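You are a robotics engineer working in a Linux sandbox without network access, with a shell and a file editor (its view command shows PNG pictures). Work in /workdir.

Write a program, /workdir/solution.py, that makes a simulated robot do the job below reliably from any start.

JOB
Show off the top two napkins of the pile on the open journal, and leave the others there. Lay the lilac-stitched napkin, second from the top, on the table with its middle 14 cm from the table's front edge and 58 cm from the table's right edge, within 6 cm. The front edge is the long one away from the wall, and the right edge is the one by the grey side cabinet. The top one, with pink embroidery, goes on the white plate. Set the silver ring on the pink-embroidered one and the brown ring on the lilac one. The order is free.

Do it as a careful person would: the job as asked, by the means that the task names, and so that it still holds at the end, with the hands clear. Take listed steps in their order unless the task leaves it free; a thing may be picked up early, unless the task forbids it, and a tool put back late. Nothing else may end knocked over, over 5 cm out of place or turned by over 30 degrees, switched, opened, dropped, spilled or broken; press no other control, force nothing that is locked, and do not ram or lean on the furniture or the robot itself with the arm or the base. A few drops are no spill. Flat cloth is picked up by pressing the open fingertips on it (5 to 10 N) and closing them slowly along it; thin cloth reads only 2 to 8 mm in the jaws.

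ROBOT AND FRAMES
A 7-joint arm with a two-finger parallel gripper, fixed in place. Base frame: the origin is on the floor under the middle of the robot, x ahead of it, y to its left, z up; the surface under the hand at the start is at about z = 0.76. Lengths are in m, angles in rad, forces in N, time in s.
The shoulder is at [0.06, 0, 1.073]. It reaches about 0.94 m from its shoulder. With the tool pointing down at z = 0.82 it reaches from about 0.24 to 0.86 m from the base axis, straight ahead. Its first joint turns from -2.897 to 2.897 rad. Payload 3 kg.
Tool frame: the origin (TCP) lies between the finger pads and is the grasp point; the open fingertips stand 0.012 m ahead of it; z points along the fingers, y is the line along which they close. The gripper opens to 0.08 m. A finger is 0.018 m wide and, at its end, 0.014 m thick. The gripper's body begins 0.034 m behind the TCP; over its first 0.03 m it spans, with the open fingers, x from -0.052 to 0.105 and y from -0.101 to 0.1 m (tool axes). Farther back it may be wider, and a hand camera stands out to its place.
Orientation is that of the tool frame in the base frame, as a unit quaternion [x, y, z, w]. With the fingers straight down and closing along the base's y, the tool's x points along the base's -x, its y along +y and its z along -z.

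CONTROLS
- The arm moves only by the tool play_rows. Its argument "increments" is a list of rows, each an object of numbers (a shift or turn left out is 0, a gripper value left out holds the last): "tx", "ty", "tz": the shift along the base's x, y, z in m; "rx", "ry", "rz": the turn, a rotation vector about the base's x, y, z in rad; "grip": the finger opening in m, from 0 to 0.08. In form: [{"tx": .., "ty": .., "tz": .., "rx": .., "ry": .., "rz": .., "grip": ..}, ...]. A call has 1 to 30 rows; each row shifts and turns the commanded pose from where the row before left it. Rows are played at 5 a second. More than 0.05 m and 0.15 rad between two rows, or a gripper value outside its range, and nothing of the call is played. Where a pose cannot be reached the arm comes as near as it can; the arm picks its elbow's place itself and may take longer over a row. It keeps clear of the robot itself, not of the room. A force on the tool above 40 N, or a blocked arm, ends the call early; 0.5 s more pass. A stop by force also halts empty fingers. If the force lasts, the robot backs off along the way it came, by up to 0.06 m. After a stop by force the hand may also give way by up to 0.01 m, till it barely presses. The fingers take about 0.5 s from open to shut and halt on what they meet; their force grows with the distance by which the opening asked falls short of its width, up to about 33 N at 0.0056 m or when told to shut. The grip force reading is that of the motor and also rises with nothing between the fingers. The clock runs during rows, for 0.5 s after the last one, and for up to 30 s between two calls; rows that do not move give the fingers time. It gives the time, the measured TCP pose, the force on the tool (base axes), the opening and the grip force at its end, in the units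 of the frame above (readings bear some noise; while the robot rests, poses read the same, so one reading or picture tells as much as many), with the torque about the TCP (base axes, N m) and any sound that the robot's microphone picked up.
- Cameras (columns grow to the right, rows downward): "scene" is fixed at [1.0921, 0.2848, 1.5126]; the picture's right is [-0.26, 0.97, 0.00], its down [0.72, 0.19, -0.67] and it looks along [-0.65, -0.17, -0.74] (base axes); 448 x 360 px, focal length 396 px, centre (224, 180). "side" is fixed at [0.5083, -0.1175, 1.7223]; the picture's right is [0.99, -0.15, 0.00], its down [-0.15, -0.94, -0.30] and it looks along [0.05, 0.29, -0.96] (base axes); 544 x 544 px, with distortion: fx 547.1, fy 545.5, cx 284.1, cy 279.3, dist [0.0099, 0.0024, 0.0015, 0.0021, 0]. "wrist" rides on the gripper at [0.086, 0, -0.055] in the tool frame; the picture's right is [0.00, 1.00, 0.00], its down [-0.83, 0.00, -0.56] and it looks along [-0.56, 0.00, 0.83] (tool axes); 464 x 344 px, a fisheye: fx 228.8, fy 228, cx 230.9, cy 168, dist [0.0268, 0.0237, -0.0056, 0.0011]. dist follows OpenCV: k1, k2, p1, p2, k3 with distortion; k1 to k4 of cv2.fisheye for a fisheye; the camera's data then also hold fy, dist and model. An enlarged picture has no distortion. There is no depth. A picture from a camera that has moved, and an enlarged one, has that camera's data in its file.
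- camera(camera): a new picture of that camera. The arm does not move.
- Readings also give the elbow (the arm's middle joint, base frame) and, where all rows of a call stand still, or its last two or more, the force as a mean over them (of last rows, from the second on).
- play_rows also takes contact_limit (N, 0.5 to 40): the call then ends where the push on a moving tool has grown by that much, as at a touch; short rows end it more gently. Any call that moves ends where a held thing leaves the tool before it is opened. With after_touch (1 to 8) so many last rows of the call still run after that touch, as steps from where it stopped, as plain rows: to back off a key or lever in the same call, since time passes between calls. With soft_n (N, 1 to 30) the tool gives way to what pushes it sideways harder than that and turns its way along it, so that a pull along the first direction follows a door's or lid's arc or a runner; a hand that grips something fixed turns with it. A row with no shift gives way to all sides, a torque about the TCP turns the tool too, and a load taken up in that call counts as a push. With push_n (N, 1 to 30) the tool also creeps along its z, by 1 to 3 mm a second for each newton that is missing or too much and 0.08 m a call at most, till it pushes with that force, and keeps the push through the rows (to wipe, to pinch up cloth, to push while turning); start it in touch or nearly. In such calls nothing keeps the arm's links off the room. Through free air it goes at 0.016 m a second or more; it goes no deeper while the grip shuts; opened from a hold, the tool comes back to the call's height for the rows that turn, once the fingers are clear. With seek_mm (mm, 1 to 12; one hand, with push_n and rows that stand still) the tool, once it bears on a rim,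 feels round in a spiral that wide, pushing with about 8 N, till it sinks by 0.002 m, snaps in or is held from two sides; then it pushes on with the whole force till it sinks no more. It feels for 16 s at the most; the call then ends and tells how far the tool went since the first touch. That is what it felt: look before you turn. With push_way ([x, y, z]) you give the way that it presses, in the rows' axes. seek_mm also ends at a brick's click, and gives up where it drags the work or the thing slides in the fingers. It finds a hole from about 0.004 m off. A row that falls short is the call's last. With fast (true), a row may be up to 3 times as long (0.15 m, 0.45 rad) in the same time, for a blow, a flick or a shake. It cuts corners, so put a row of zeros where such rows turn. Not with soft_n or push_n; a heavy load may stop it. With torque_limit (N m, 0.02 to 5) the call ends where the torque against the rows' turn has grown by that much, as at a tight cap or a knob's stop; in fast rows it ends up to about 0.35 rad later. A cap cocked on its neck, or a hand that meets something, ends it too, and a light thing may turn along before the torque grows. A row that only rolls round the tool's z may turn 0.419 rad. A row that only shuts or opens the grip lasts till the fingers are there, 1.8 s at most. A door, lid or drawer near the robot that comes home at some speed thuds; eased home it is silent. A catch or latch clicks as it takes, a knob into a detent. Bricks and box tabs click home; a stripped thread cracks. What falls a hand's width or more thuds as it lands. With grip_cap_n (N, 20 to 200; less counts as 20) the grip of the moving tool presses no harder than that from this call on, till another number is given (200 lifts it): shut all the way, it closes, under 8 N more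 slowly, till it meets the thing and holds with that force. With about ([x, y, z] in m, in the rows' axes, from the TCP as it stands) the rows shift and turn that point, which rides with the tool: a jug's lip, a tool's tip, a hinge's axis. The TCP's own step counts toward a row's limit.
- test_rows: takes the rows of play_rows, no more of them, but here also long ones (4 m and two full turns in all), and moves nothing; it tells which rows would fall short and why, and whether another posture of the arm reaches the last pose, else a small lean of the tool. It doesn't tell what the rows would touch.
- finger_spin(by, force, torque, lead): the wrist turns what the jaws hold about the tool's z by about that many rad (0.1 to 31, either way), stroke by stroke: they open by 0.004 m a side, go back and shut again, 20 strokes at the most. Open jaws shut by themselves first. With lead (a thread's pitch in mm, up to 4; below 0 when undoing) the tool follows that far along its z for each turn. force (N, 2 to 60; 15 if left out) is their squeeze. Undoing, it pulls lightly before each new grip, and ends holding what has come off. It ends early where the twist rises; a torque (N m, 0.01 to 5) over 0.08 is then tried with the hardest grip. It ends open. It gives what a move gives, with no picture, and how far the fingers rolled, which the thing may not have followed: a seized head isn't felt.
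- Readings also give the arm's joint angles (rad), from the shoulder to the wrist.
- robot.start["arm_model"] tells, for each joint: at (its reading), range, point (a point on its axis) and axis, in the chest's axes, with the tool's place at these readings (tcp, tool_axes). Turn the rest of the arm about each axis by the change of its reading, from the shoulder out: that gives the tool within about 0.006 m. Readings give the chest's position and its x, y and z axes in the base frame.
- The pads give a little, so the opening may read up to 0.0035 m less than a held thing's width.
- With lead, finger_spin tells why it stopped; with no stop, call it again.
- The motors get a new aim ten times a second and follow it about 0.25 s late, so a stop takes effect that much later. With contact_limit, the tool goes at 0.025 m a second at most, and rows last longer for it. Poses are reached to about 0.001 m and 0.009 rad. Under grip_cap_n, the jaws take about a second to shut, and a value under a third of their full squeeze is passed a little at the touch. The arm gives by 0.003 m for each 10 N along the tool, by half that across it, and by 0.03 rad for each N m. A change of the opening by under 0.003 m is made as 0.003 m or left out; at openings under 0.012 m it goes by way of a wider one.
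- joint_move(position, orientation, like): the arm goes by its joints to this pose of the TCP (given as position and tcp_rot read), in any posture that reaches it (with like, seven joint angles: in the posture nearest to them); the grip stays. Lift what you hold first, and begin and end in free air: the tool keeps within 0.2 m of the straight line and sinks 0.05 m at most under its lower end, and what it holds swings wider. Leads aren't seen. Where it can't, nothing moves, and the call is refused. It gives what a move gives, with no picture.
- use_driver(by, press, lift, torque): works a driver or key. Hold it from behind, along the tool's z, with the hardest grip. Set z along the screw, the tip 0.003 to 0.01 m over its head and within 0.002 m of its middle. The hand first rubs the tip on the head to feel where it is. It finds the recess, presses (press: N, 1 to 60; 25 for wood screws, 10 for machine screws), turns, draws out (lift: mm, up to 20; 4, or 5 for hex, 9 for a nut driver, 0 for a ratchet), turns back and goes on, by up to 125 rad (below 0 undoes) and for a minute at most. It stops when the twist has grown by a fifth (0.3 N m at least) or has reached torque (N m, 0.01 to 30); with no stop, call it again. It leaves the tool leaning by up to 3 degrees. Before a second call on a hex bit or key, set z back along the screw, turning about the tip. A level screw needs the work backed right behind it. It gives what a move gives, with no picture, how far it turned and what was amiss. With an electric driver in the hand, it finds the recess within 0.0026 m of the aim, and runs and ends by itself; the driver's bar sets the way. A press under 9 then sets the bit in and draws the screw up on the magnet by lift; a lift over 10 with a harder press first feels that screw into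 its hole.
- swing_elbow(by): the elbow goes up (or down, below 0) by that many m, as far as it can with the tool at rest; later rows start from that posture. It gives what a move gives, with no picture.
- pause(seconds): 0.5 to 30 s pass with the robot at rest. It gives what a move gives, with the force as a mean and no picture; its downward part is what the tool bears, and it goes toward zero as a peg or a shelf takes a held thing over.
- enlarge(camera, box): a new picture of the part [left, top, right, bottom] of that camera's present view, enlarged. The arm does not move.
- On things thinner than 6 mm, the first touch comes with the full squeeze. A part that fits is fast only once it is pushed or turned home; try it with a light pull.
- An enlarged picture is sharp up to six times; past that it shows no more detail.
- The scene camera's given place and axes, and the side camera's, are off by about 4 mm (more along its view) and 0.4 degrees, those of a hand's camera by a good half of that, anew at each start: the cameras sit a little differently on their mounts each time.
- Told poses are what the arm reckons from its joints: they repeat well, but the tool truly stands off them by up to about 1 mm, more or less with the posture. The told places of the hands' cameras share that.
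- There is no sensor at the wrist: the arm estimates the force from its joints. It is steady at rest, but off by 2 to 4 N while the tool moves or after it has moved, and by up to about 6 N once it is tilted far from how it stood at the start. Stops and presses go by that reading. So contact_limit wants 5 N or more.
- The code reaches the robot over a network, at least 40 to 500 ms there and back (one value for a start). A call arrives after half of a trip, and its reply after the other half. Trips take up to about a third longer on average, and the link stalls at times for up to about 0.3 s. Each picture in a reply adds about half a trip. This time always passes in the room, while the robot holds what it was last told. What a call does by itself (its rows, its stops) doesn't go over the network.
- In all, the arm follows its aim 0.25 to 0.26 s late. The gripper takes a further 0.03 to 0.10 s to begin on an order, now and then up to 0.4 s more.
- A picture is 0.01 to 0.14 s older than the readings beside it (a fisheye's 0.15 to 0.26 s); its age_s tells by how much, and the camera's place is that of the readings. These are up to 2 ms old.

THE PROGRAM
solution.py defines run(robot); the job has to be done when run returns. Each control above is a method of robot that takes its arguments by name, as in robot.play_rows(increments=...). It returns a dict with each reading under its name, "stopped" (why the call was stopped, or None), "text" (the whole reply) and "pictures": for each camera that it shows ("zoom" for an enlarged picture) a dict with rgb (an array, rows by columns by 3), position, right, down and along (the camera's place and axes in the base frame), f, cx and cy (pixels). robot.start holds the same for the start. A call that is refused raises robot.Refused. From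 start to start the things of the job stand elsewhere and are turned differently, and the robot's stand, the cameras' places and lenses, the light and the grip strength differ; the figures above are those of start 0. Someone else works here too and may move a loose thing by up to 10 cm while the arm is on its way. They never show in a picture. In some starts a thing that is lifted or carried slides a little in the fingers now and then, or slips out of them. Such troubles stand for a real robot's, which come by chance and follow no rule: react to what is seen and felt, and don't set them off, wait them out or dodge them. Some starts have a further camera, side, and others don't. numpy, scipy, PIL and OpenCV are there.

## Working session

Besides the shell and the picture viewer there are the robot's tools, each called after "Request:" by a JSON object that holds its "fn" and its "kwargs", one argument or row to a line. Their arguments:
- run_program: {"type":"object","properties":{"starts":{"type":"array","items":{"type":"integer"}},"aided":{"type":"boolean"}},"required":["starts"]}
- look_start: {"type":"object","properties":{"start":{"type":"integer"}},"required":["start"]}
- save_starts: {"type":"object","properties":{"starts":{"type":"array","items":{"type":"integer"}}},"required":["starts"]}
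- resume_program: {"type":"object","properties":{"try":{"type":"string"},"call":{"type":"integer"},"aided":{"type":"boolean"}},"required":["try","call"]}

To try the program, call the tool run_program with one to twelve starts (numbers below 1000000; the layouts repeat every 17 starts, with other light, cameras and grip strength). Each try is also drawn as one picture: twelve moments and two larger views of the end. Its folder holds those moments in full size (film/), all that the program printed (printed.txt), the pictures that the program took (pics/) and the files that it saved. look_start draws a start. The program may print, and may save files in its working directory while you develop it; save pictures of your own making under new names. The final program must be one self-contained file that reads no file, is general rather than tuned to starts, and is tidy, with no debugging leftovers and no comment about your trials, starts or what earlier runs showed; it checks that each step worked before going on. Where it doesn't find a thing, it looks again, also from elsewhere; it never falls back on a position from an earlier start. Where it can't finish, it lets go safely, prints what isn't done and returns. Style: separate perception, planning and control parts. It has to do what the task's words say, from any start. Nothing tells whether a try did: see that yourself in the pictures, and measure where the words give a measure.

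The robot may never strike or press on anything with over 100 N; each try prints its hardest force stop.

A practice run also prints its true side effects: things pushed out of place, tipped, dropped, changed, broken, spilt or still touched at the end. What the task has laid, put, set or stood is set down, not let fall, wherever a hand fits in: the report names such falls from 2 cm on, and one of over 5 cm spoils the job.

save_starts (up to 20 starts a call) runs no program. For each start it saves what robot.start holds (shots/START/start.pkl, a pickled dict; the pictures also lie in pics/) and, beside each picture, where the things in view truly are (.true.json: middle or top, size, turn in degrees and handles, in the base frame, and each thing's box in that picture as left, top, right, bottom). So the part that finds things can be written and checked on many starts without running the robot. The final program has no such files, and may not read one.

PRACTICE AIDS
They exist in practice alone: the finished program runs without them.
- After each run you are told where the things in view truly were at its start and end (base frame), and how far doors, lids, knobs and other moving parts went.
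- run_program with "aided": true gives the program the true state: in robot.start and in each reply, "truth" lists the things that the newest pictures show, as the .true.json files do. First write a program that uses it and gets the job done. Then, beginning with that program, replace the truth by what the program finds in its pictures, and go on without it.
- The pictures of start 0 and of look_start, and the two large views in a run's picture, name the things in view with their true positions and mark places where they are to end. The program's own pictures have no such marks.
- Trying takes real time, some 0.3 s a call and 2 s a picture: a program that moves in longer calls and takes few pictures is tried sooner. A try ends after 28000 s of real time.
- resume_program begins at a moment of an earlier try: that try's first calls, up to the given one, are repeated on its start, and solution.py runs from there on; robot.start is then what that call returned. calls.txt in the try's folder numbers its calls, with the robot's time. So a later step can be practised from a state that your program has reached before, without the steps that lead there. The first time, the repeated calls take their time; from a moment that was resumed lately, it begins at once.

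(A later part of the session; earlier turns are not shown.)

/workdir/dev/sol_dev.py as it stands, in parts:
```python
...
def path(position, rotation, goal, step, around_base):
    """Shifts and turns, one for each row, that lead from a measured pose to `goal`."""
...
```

```bash
cd /workdir && sed -n 700,1056p solution.py
```

```text
            if glare(pictures[-1]) < MUCH_GLARE:
                break
        return self.corrected(min(pictures, key=glare))

    def calibrate(self, sightings):
        """Take the mount's error from two (place, tool rotation) sightings of a point; return its true place."""
        (first, first_rotation), (second, second_rotation) = sightings
        turned = (first_rotation.as_matrix() - second_rotation.as_matrix())[:2, :2]
        error = np.linalg.solve(turned, second - first)
        if np.linalg.norm(error) > 0.01:
            return None
        self.mount_error = np.append(error, 0.0)
        return second + second_rotation.apply(self.mount_error)[:2]


# -------------------------------------------------------------------------------------- job

ATTEMPTS = 10
WELL_IN_VIEW = 0.06  # a thing farther from the middle of a close picture is looked at again


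class Unfinished(Exception):
    """A step that cannot be completed."""


class Scene:
    """Where things were last seen or let go, and the looking that keeps this up to date."""

    def __init__(self, arm, camera):
        self.arm, self.camera = arm, camera
        self.table = self.plate = self.pile = None
        self.rings, self.napkins, self.off_pile = {}, {}, set()
        self.ring_sightings, self.white_patches = [], []

    def floor_at(self, xy):
        """About how high the table, the plate or the journal is at xy."""
        if self.plate is not None and distance(xy, self.plate) < PLATE_RADIUS:
            return TABLE_Z + PLATE_FLOOR
        return TABLE_Z if self.table.edge_distances(xy)[0] < BARE_DEPTH else PAGE_Z

    def foot_at(self, xy):
        """About how high a ring stands at xy."""
        on_cloth = any(distance(xy, middle) < NAPKIN_RADIUS + RING_RADIUS for middle in self.napkins.values())
        return self.floor_at(xy) + NAPKIN_THICKNESS * on_cloth

    def obstacles(self, without):
        things = {kind: Obstacle(xy, RING_RADIUS, self.foot_at(xy) + RING_HEIGHT) for kind, xy in self.rings.items()}
        things.update({colour: Obstacle(xy, NAPKIN_RADIUS, self.floor_at(xy) + 0.02)
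                       for colour, xy in self.napkins.items()})
        if self.plate is not None:
            things["plate"] = Obstacle(self.plate, PLATE_RADIUS, TABLE_Z + PLATE_HEIGHT)
        return [thing for name, thing in things.items() if name != without]

    def survey(self):
        """Look over the table from high up, and from further places while something is missing."""
        directions = np.radians([-30, 10, 50, 90])
        if azimuth(self.arm.position[:2]) > directions.mean():
            directions = directions[::-1]
        rounds = [[survey_pose(d, 0.4) for d in directions],
                  [survey_pose(d, 0.6) for d in np.radians([110, 70, 30, -10, -50, -90])]]
        pictures = []
        for poses in rounds:
            for pose in poses:
                self.arm.travel(pose)
                pictures.append(self.camera.picture())
            self.table = self.table or find_table(pictures)
            if self.table and self.take_stock(pictures):
                return
        if not self.table:
            raise Unfinished("the table's edges were not found")

    def take_stock(self, pictures):
        """Note where the survey's pictures show things, and tell whether they show them all."""
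        plates = [find_plate(picture, SHOULDER, REACH) for picture in pictures]
        plates = [plate for plate in plates if plate and self.table.holds(plate[1])]
        if plates:
            self.plate = max(plates, key=lambda plate: plate[0])[1]
        rings = [ring for picture in pictures for ring in find_rings(picture, SHOULDER, REACH, TABLE_Z)]
        self.ring_sightings = sorted((r for r in rings if self.table.is_bare(r.xy)), key=lambda r: -r.score)
        for ring in self.ring_sightings:
            if ring.kind:
                self.rings.setdefault(ring.kind, ring.xy)
        self.white_patches = find_white_patches(pictures, self.table)
        return bool(plates and self.white_patches) and len(self.rings) == len(RING_FOR)

    def look_around(self, likely_places):
        """Bring the camera over each likely place: from above, then from the side, then after a new survey."""
        for survey_first in (False, True):
            if survey_first:
                self.survey()
            for z, turn in ((0.95, 0.0), (1.03, 1.5)):
                for xy in distinct(likely_places(), 0.05)[:5]:
                    self.arm.travel(look_pose(xy, z, turn))
                    yield xy

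    def close_picture(self, xy):
        return self.camera.enlarged(xy, self.foot_at(xy) + 0.005, 0.15)

    def note_rings(self, picture, centre):
        """Note and return the places of the rings that a close picture shows.

        A ring seen from straight above on the dark table is told by its colour, any other by where the rings were.
        """
        def doubt(ring, kind):
            if ring.kind and distance(ring.xy, centre) < WELL_IN_VIEW and self.foot_at(ring.xy) == TABLE_Z:
                return 0.0 if ring.kind == kind else np.inf
            return distance(ring.xy, self.rings[kind]) if kind in self.rings else np.inf

        rings = [r for r in find_rings(picture, centre, 0.15, self.foot_at(centre)) if self.table.is_bare(r.xy)]
        pairs = [(doubt(ring, kind), index, kind) for index, ring in enumerate(rings) for kind in RING_FOR.values()]
        named = {}
        for size, index, kind in sorted(pairs):
            if size < 0.15 and kind not in named and index not in named.values():
                named[kind] = index
        seen = {kind: rings[index].xy for kind, index in named.items()}
        self.rings.update(seen)
        return seen

    def locate_plate(self):
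        for _ in self.look_around(lambda: [self.plate]):
            if self.note_plate():
                return
        raise Unfinished("the plate was not found")

    def note_plate(self):
        """Look for the plate from where the hand is, and tell whether it shows."""
        found = find_plate(self.camera.picture(), self.plate, 0.15)
        if found:
            self.plate = found[1]
        return bool(found)

    def locate_ring(self, kind):
        def likely_places():
            return [self.rings.get(kind)] + [r.xy for r in sorted(self.ring_sightings, key=lambda r: r.kind != kind)]

        for xy in self.look_around(likely_places):
            seen = self.note_rings(self.close_picture(xy), xy)
            if kind in seen and distance(seen[kind], xy) > WELL_IN_VIEW:
                self.arm.travel(look_pose(seen[kind]))
                seen = self.note_rings(self.close_picture(seen[kind]), seen[kind])
            if kind in seen:
                return seen[kind]
        raise Unfinished(f"the {kind} ring was not found")

    def locate_napkin(self, colour):
        """A napkin, and the rings that show beside it or on it."""
        def look_at(xy):
            picture = self.close_picture(xy)
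            view = ClothView(picture, xy, self.floor_at(xy) + 0.006)
            napkin = find_napkin(view, colour, self.table)
            laid_here = colour in self.napkins and distance(xy, self.napkins[colour]) < 0.1 and self.table.is_bare(xy)
            return napkin or (find_plain_napkin(view) if laid_here else None), picture

        for xy in self.look_around(lambda: [self.napkins.get(colour), self.pile, *self.white_patches]):
            napkin, picture = look_at(xy)
            if napkin and distance(napkin.middle, xy) > WELL_IN_VIEW:
                self.arm.travel(look_pose(napkin.middle))
                napkin, picture = look_at(napkin.middle)
            if napkin:
                self.napkins[colour] = napkin.middle
                if napkin.piled:
                    self.pile = napkin.middle
                else:
                    self.off_pile.add(colour)
                return napkin, self.note_rings(picture, napkin.middle)
        raise Unfinished(f"the {colour} napkin was not found")

    def locate_corner(self, corner, diagonal):
        """Measure a piled napkin's corner from almost straight above it; None where it does not show.

        The first time it is measured from two sides, which gives the error of the camera's mount.
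        """
        calibrating = self.camera.mount_error is None
        sightings = []
        for yaw in (diagonal + np.pi / 2, diagonal) if calibrating else (diagonal,):
            self.arm.travel(Pose(corner + 0.055 * unit(yaw), CLEAR_Z, yaw))
            corner = find_corner(self.camera.enlarged(corner, PAGE_Z, 0.05), corner, diagonal)
            if corner is None:
                return None
            sightings.append((corner, self.arm.rotation))
        return self.camera.calibrate(sightings) if calibrating else corner

    def check_pile(self):
        missing = set(LEFT_ON_PILE)
        for xy in self.look_around(lambda: [self.pile]):
            view = ClothView(self.close_picture(xy), xy, PAGE_Z + 0.006)
            missing = {colour for colour in missing if view.embroidery(colour) is None}
            if not missing:
                return
        raise Unfinished(f"not seen on the pile: {', '.join(sorted(missing))}")


class Job:
    def __init__(self, robot):
        self.arm = Arm(robot)
        self.camera = Camera(robot, self.arm)
        self.scene = Scene(self.arm, self.camera)
        self.rings_set = set()

    def set_place(self, colour):
        """Do the next step that a look shows to be needed, till the napkin lies in place under its ring.

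        Cloth can cling to a ring that has been set on it, so such a ring is not lifted again.
        """
        if colour == "lilac" and "pink" not in self.scene.off_pile:
            raise Unfinished("the lilac napkin was left under the pink one")
        kind = RING_FOR[colour]
        for _ in range(ATTEMPTS):
            napkin, rings = self.scene.locate_napkin(colour)
            offset = np.inf if napkin.piled else self.offset(colour, napkin)
            from_middle = distance(rings[kind], napkin.middle) if kind in rings else np.inf
            if kind in self.rings_set and from_middle < NAPKIN_SIDE / 2 + 0.005:
                if offset > 0.06:
                    raise Unfinished(f"the {colour} napkin lies {offset * 100:.0f} cm from its place")
                return
            if offset > 0.042:
                if not self.clear_ring_away(colour, napkin):
                    self.lay_napkin(colour, napkin)
            else:
                self.move_ring(kind, napkin.middle)
                self.rings_set.add(kind)
        raise Unfinished(f"the {colour} napkin does not lie in its place under the {kind} ring")

    def offset(self, colour, napkin):
        """How far a napkin lies from its place."""
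        if colour == "lilac":
            return distance(napkin.middle, self.scene.table.point(LILAC_FROM_FRONT, LILAC_FROM_RIGHT))
        self.scene.locate_plate()
        return distance(napkin.middle, self.scene.plate)

    def napkin_target(self, colour):
        return self.scene.plate if colour == "pink" else lilac_target(self.scene.table, self.scene.plate)

    def clear_ring_away(self, colour, napkin):
        """Put aside a ring that stands on a napkin or where it is to go; tell whether there was one."""
        if colour == "pink":
            self.scene.locate_plate()
        target = self.napkin_target(colour)
        self.arm.travel(look_pose(target))
        self.scene.note_rings(self.scene.close_picture(target), target)
        needed = [Obstacle(xy, NAPKIN_RADIUS, TABLE_Z) for xy in (target, napkin.middle)]
        for kind, xy in self.scene.rings.items():
            if clearance([xy], needed) < RING_RADIUS + 0.02:
                aside = parking_place(self.scene.table, xy, self.scene.obstacles(kind) + needed)
                if aside is None:
                    raise Unfinished(f"the {kind} ring is in the way of the {colour} napkin")
                self.move_ring(kind, aside)
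                return True
        return False

    # Napkins

    def lay_napkin(self, colour, napkin):
        pinch = self.reach_for_corner(napkin)
        if pinch and self.arm.pinch(CORNER_OPENING):
            self.carry_napkin(colour, pinch)
            self.scene.napkins[colour] = self.arm.position[:2] + pinch.body * unit(self.arm.yaw)
        self.arm.release(0.055)

    def reach_for_corner(self, napkin):
        """Bring the fingers over a corner of the napkin, and return the pinch; None where the corner is not there."""
        corner = choose_corner(napkin, self.scene.plate)
        diagonal = heading(napkin.middle - corner)
        if napkin.piled:
            corner = self.scene.locate_corner(corner, diagonal)
            if corner is None:
                return None
        pinch = corner_pinch(corner, diagonal)
        self.arm.travel(replace(pinch.pose, z=pinch.pose.z + 0.025))
        if not napkin.piled:
            return pinch
        seen = find_corner(self.camera.picture(), corner, diagonal)
        return pinch if seen is not None and distance(seen, corner) < 0.007 else None

    def carry_napkin(self, colour, pinch):
        """Peel the pinched napkin up, take it to its place and lay it out; stop where it is lost."""
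        def go(pose, **options):
            return self.arm.move(pose, **options) and self.arm.holds_cloth()

        def poses():
            return lay_poses(self.napkin_target(colour), TABLE_Z + PLATE_HEIGHT * (colour == "pink"), pinch)

        ahead = pinch.body * unit(pinch.pose.yaw)
        if (go(replace(pinch.pose, xy=pinch.pose.xy + 0.3 * ahead, z=pinch.pose.z + 0.07), step=0.015)
                and go(replace(pinch.pose, xy=pinch.pose.xy + 0.8 * ahead, z=NAPKIN_CARRY_Z), step=0.02)
                and go(poses()[0], step=0.035, around_base=True)):
            if colour == "pink":
                self.scene.note_plate()
            _, first_touch, drawn_out, _ = poses()
            if go(first_touch, step=0.02):
                go(drawn_out, step=0.015)
        if self.arm.holds_cloth():
            self.arm.feel_down(poses()[-1].z)

    # Rings

    def move_ring(self, kind, goal):
        """Carry a ring to `goal`, finding and taking it anew where it has been moved or has slipped out."""
        before = None
        for _ in range(ATTEMPTS):
            xy = self.scene.locate_ring(kind)
            if distance(xy, goal) < 0.025:
                return
            unmoved, before = before is not None and distance(xy, before) < 0.005, xy
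            foot, obstacles = self.scene.foot_at(xy), self.scene.obstacles(kind)
            grasp = ring_grasp(xy, foot, ring_pitch(xy, goal), obstacles)
            self.arm.travel(replace(grasp, z=foot + RING_HEIGHT + FINGERTIP + 0.014))
            if not (unmoved or self.ring_is_under_hand(xy, foot)):
                continue
            arrived = self.take_ring(grasp) and self.carry_ring(kind, ring_delivery(grasp, foot, goal, obstacles))
            self.arm.release(0.07)
            if arrived:
                return
        raise Unfinished(f"the {kind} ring could not be moved")

    def ring_is_under_hand(self, xy, foot):
        return any(distance(ring.xy, xy) < 0.012 for ring in find_rings(self.camera.picture(), xy, 0.05, foot))

    def take_ring(self, grasp):
        """Lower the open fingers round a ring, shut them, and tell whether they hold it."""
        if self.arm.feel_down(grasp.z):
            if self.arm.position[2] > grasp.z + 0.012:
                return False
            self.arm.move_vertically(self.arm.position[2] + 0.003)
        self.arm.grip(0.0)
        return self.arm.holds_ring()

    def carry_ring(self, kind, above):
        """Carry the held ring low to a pose and set it down; tell whether it stayed in the fingers."""
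        arrived = (self.arm.move_vertically(above.z, step=0.015) and self.arm.holds_ring()
                   and self.arm.move(above, step=0.025))
        if not arrived:
            self.arm.grip(0.0)  # lets the fingers settle on whatever is left in them
        if self.arm.holds_ring():
            self.arm.feel_down(TABLE_Z + RING_GRIP_LOW - 0.004, step=0.0012)
        self.scene.rings[kind] = self.arm.position[:2]
        return arrived and self.arm.holds_ring()


def run(robot):
    job = Job(robot)

    def attempt(step, *arguments):
        try:
            step(*arguments)
            return True
        except (Unfinished, robot.Refused) as reason:
            print("Not done:", reason)
            job.arm.withdraw()
            return False

    if attempt(job.scene.survey):
        pink_done = attempt(job.set_place, "pink")
        lilac_done = attempt(job.set_place, "lilac")
        if pink_done and attempt(job.set_place, "pink") and attempt(job.scene.check_pile) and lilac_done:
            print("Done: both napkins lie in their places under their rings.")
    job.arm.withdraw()
```

View /workdir/runs/025_start246/film.png

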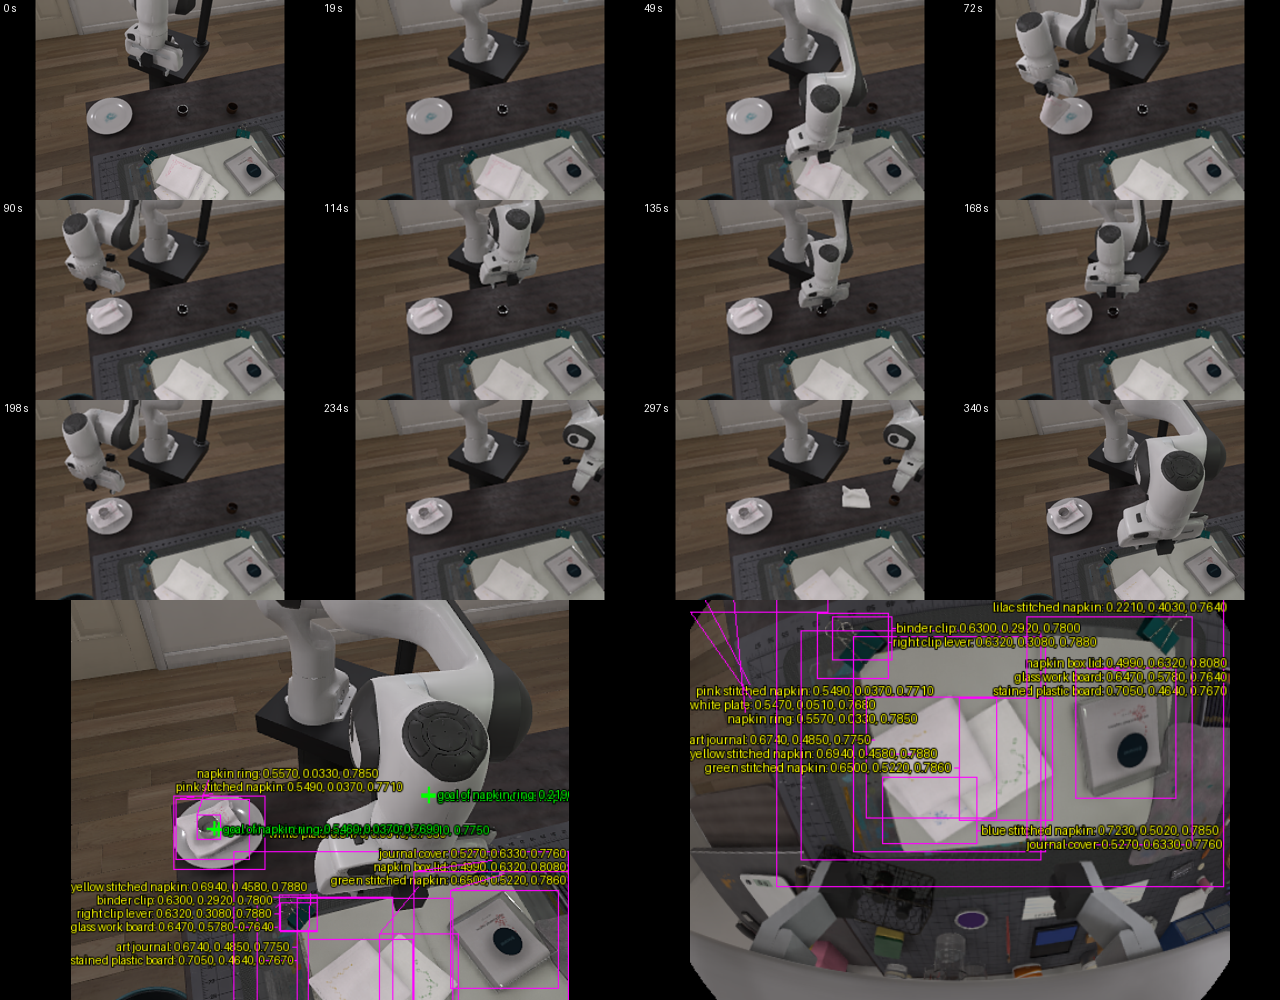

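```bash
cd /workdir && python3 - <<'E'
import glob,re
for d in sorted(glob.glob('runs/02[45]_*')):
    calls=[l.split() for l in open(d+'/calls.txt')]
    segs=[];cur=[]
    for c in calls:
        if c[3] in('camera','enlarge'):
            if len(cur)>=5: segs.append((int(cur[0][0]),float(cur[0][1]),len(cur)))
            cur=[]
        else: cur.append(c)
    print(d[-3:],len(calls),len(segs),segs)
E
ls runs/025_start246/pics | head -80
```

```text
230 158 5 [(38, 45.9, 7), (46, 64.6, 8), (80, 99.6, 10), (111, 137.1, 14), (135, 174.3, 10)]
231 170 6 [(37, 48.7, 7), (45, 68.3, 9), (67, 96.0, 10), (99, 137.8, 10), (123, 172.3, 14), (147, 215.1, 10)]
232 171 6 [(37, 41.8, 7), (45, 57.8, 8), (67, 82.3, 10), (98, 116.9, 10), (122, 146.2, 16), (148, 186.2, 10)]
233 145 5 [(37, 50.3, 7), (45, 70.2, 8), (67, 97.5, 10), (98, 142.8, 14), (122, 179.2, 10)]
234 198 7 [(37, 45.1, 7), (45, 65.2, 8), (80, 98.6, 10), (111, 136.1, 10), (127, 153.6, 10), (151, 183.8, 14), (175, 233.7, 10)]
235 189 7 [(38, 47.9, 7), (46, 68.7, 8), (80, 106.4, 10), (96, 125.6, 10), (127, 165.8, 14), (151, 205.1, 9), (166, 219.8, 10)]
236 159 5 [(37, 46.0, 7), (45, 65.9, 8), (80, 99.5, 10), (111, 136.8, 14), (135, 172.5, 10)]
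237 169 6 [(37, 53.7, 7), (45, 74.3, 8), (66, 101.7, 10), (98, 149.1, 10), (122, 186.3, 14), (146, 233.1, 10)]
238 158 5 [(37, 48.4, 7), (45, 67.3, 9), (80, 103.4, 10), (111, 142.1, 14), (135, 183.5, 10)]
239 170 6 [(38, 48.8, 7), (46, 65.1, 8), (67, 91.5, 10), (98, 132.5, 10), (123, 166.8, 14), (147, 212.6, 10)]
240 170 6 [(37, 57.2, 7), (45, 78.8, 8), (67, 111.2, 10), (98, 158.6, 10), (122, 197.2, 14), (146, 243.5, 10)]
241 146 5 [(37, 42.0, 7), (45, 56.9, 8), (66, 80.7, 10), (98, 118.3, 15), (123, 155.3, 10)]
242 144 5 [(37, 41.6, 7), (45, 61.1, 8), (66, 82.0, 10), (97, 120.3, 14), (121, 158.9, 10)]
243 169 6 [(37, 51.7, 7), (45, 69.4, 8), (67, 98.8, 10), (98, 141.0, 10), (122, 177.5, 14), (146, 217.9, 10)]
244 144 5 [(37, 46.2, 7), (45, 60.4, 8), (66, 84.4, 10), (97, 125.4, 14), (121, 163.4, 10)]
245 201 8 [(37, 42.8, 7), (45, 58.7, 8), (66, 79.6, 7), (83, 95.3, 10), (114, 131.7, 10), (138, 162.0, 14), (162, 199.7, 10), (178, 218.1, 10)]
246 225 10 [(38, 57.6, 7), (46, 75.0, 8), (67, 101.8, 9), (78, 115.7, 11), (91, 133.6, 12), (109, 159.1, 9), (120, 172.2, 12), (153, 219.3, 10), (177, 256.4, 15), (202, 302.2, 10)]
000_scene.json
000_scene.png
000_side.json
000_side.png
000_wrist.json
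000_wrist.png
005_wrist.json
005_wrist.png
008_wrist.json
008_wrist.png
013_wrist.json
013_wrist.png
017_wrist.json
017_wrist.png
021_wrist.json
021_wrist.png
022_zoom.json
022_zoom.png
026_wrist.json
026_wrist.png
029_wrist.json
029_wrist.png
030_zoom.json
030_zoom.png
034_wrist.json
034_wrist.png
035_zoom.json
035_zoom.png
039_wrist.json
039_wrist.png
040_zoom.json
040_zoom.png
045_wrist.json
045_wrist.png
055_wrist.json
055_wrist.png
066_wrist.json
066_wrist.png
067_zoom.json
067_zoom.png
071_wrist.json
071_wrist.png
074_wrist.json
074_wrist.png
075_zoom.json
075_zoom.png
080_wrist.json
080_wrist.png
092_wrist.json
092_wrist.png
093_zoom.json
093_zoom.png
108_wrist.json
108_wrist.png
109_zoom.json
109_zoom.png
125_wrist.json
125_wrist.png
126_zoom.json
126_zoom.png
130_wrist.json
130_wrist.png
142_wrist.json
142_wrist.png
143_zoom.json
143_zoom.png
158_wrist.json
158_wrist.png
159_zoom.json
159_zoom.png
163_wrist.json
163_wrist.png
166_wrist.json
166_wrist.png
167_zoom.json
167_zoom.png
170_wrist.json
170_wrist.png
171_zoom.json
171_zoom.png
```

```bash
cd /workdir && python3 - <<'E'
import glob,os
from PIL import Image, ImageDraw
rows=[]
for d in ['runs/024_start234','runs/024_start235','runs/025_start245','runs/025_start246']:
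    fs=sorted(glob.glob(d+'/pics/*_zoom.png'))[4:]
    rows.append((d,fs))
W=130
n=max(len(f) for _,f in rows)
per=10
H=sum((len(f)+per-1)//per for _,f in rows)
im=Image.new('RGB',(W*per,H*(W+4)),'black');dr=ImageDraw.Draw(im)
y=0
for d,fs in rows:
    for i,f in enumerate(fs):
        t=Image.open(f).convert('RGB').resize((W,W))
        x0,y0=(i%per)*W,(y+i//per)*(W+4)
        im.paste(t,(x0,y0));dr.text((x0+2,y0+2),d[-3:]+':'+os.path.basename(f)[:3],fill='yellow')
    y+=(len(fs)+per-1)//per
im.save('dev/final_regrasp_sheet.png');print(im.size)
E
```

```text
(1300, 1072)
```

View /workdir/dev/final_regrasp_sheet.png

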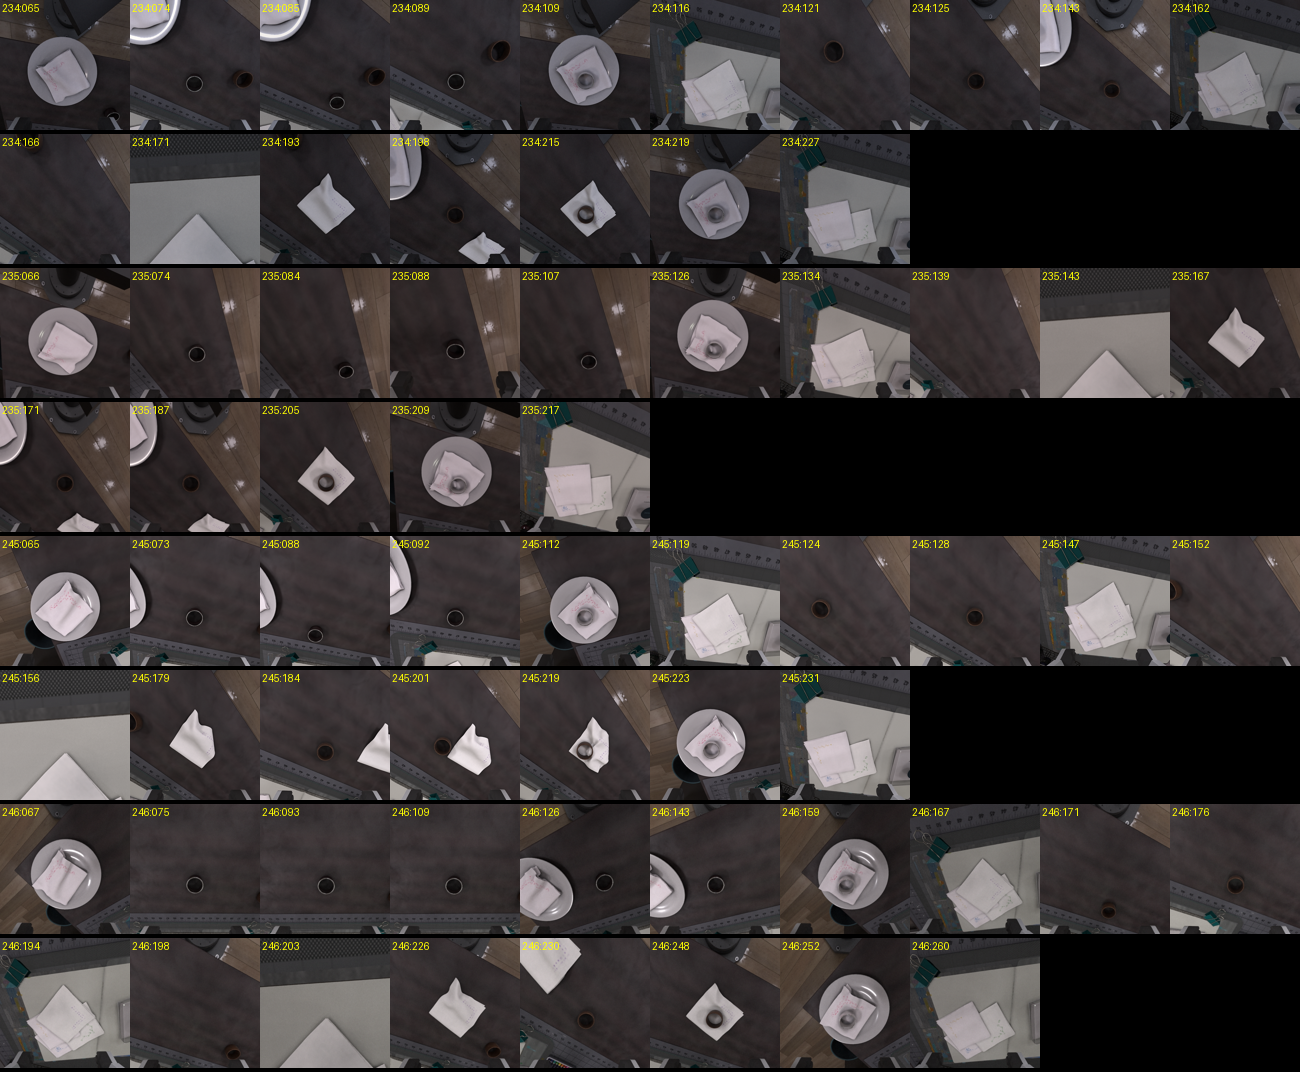

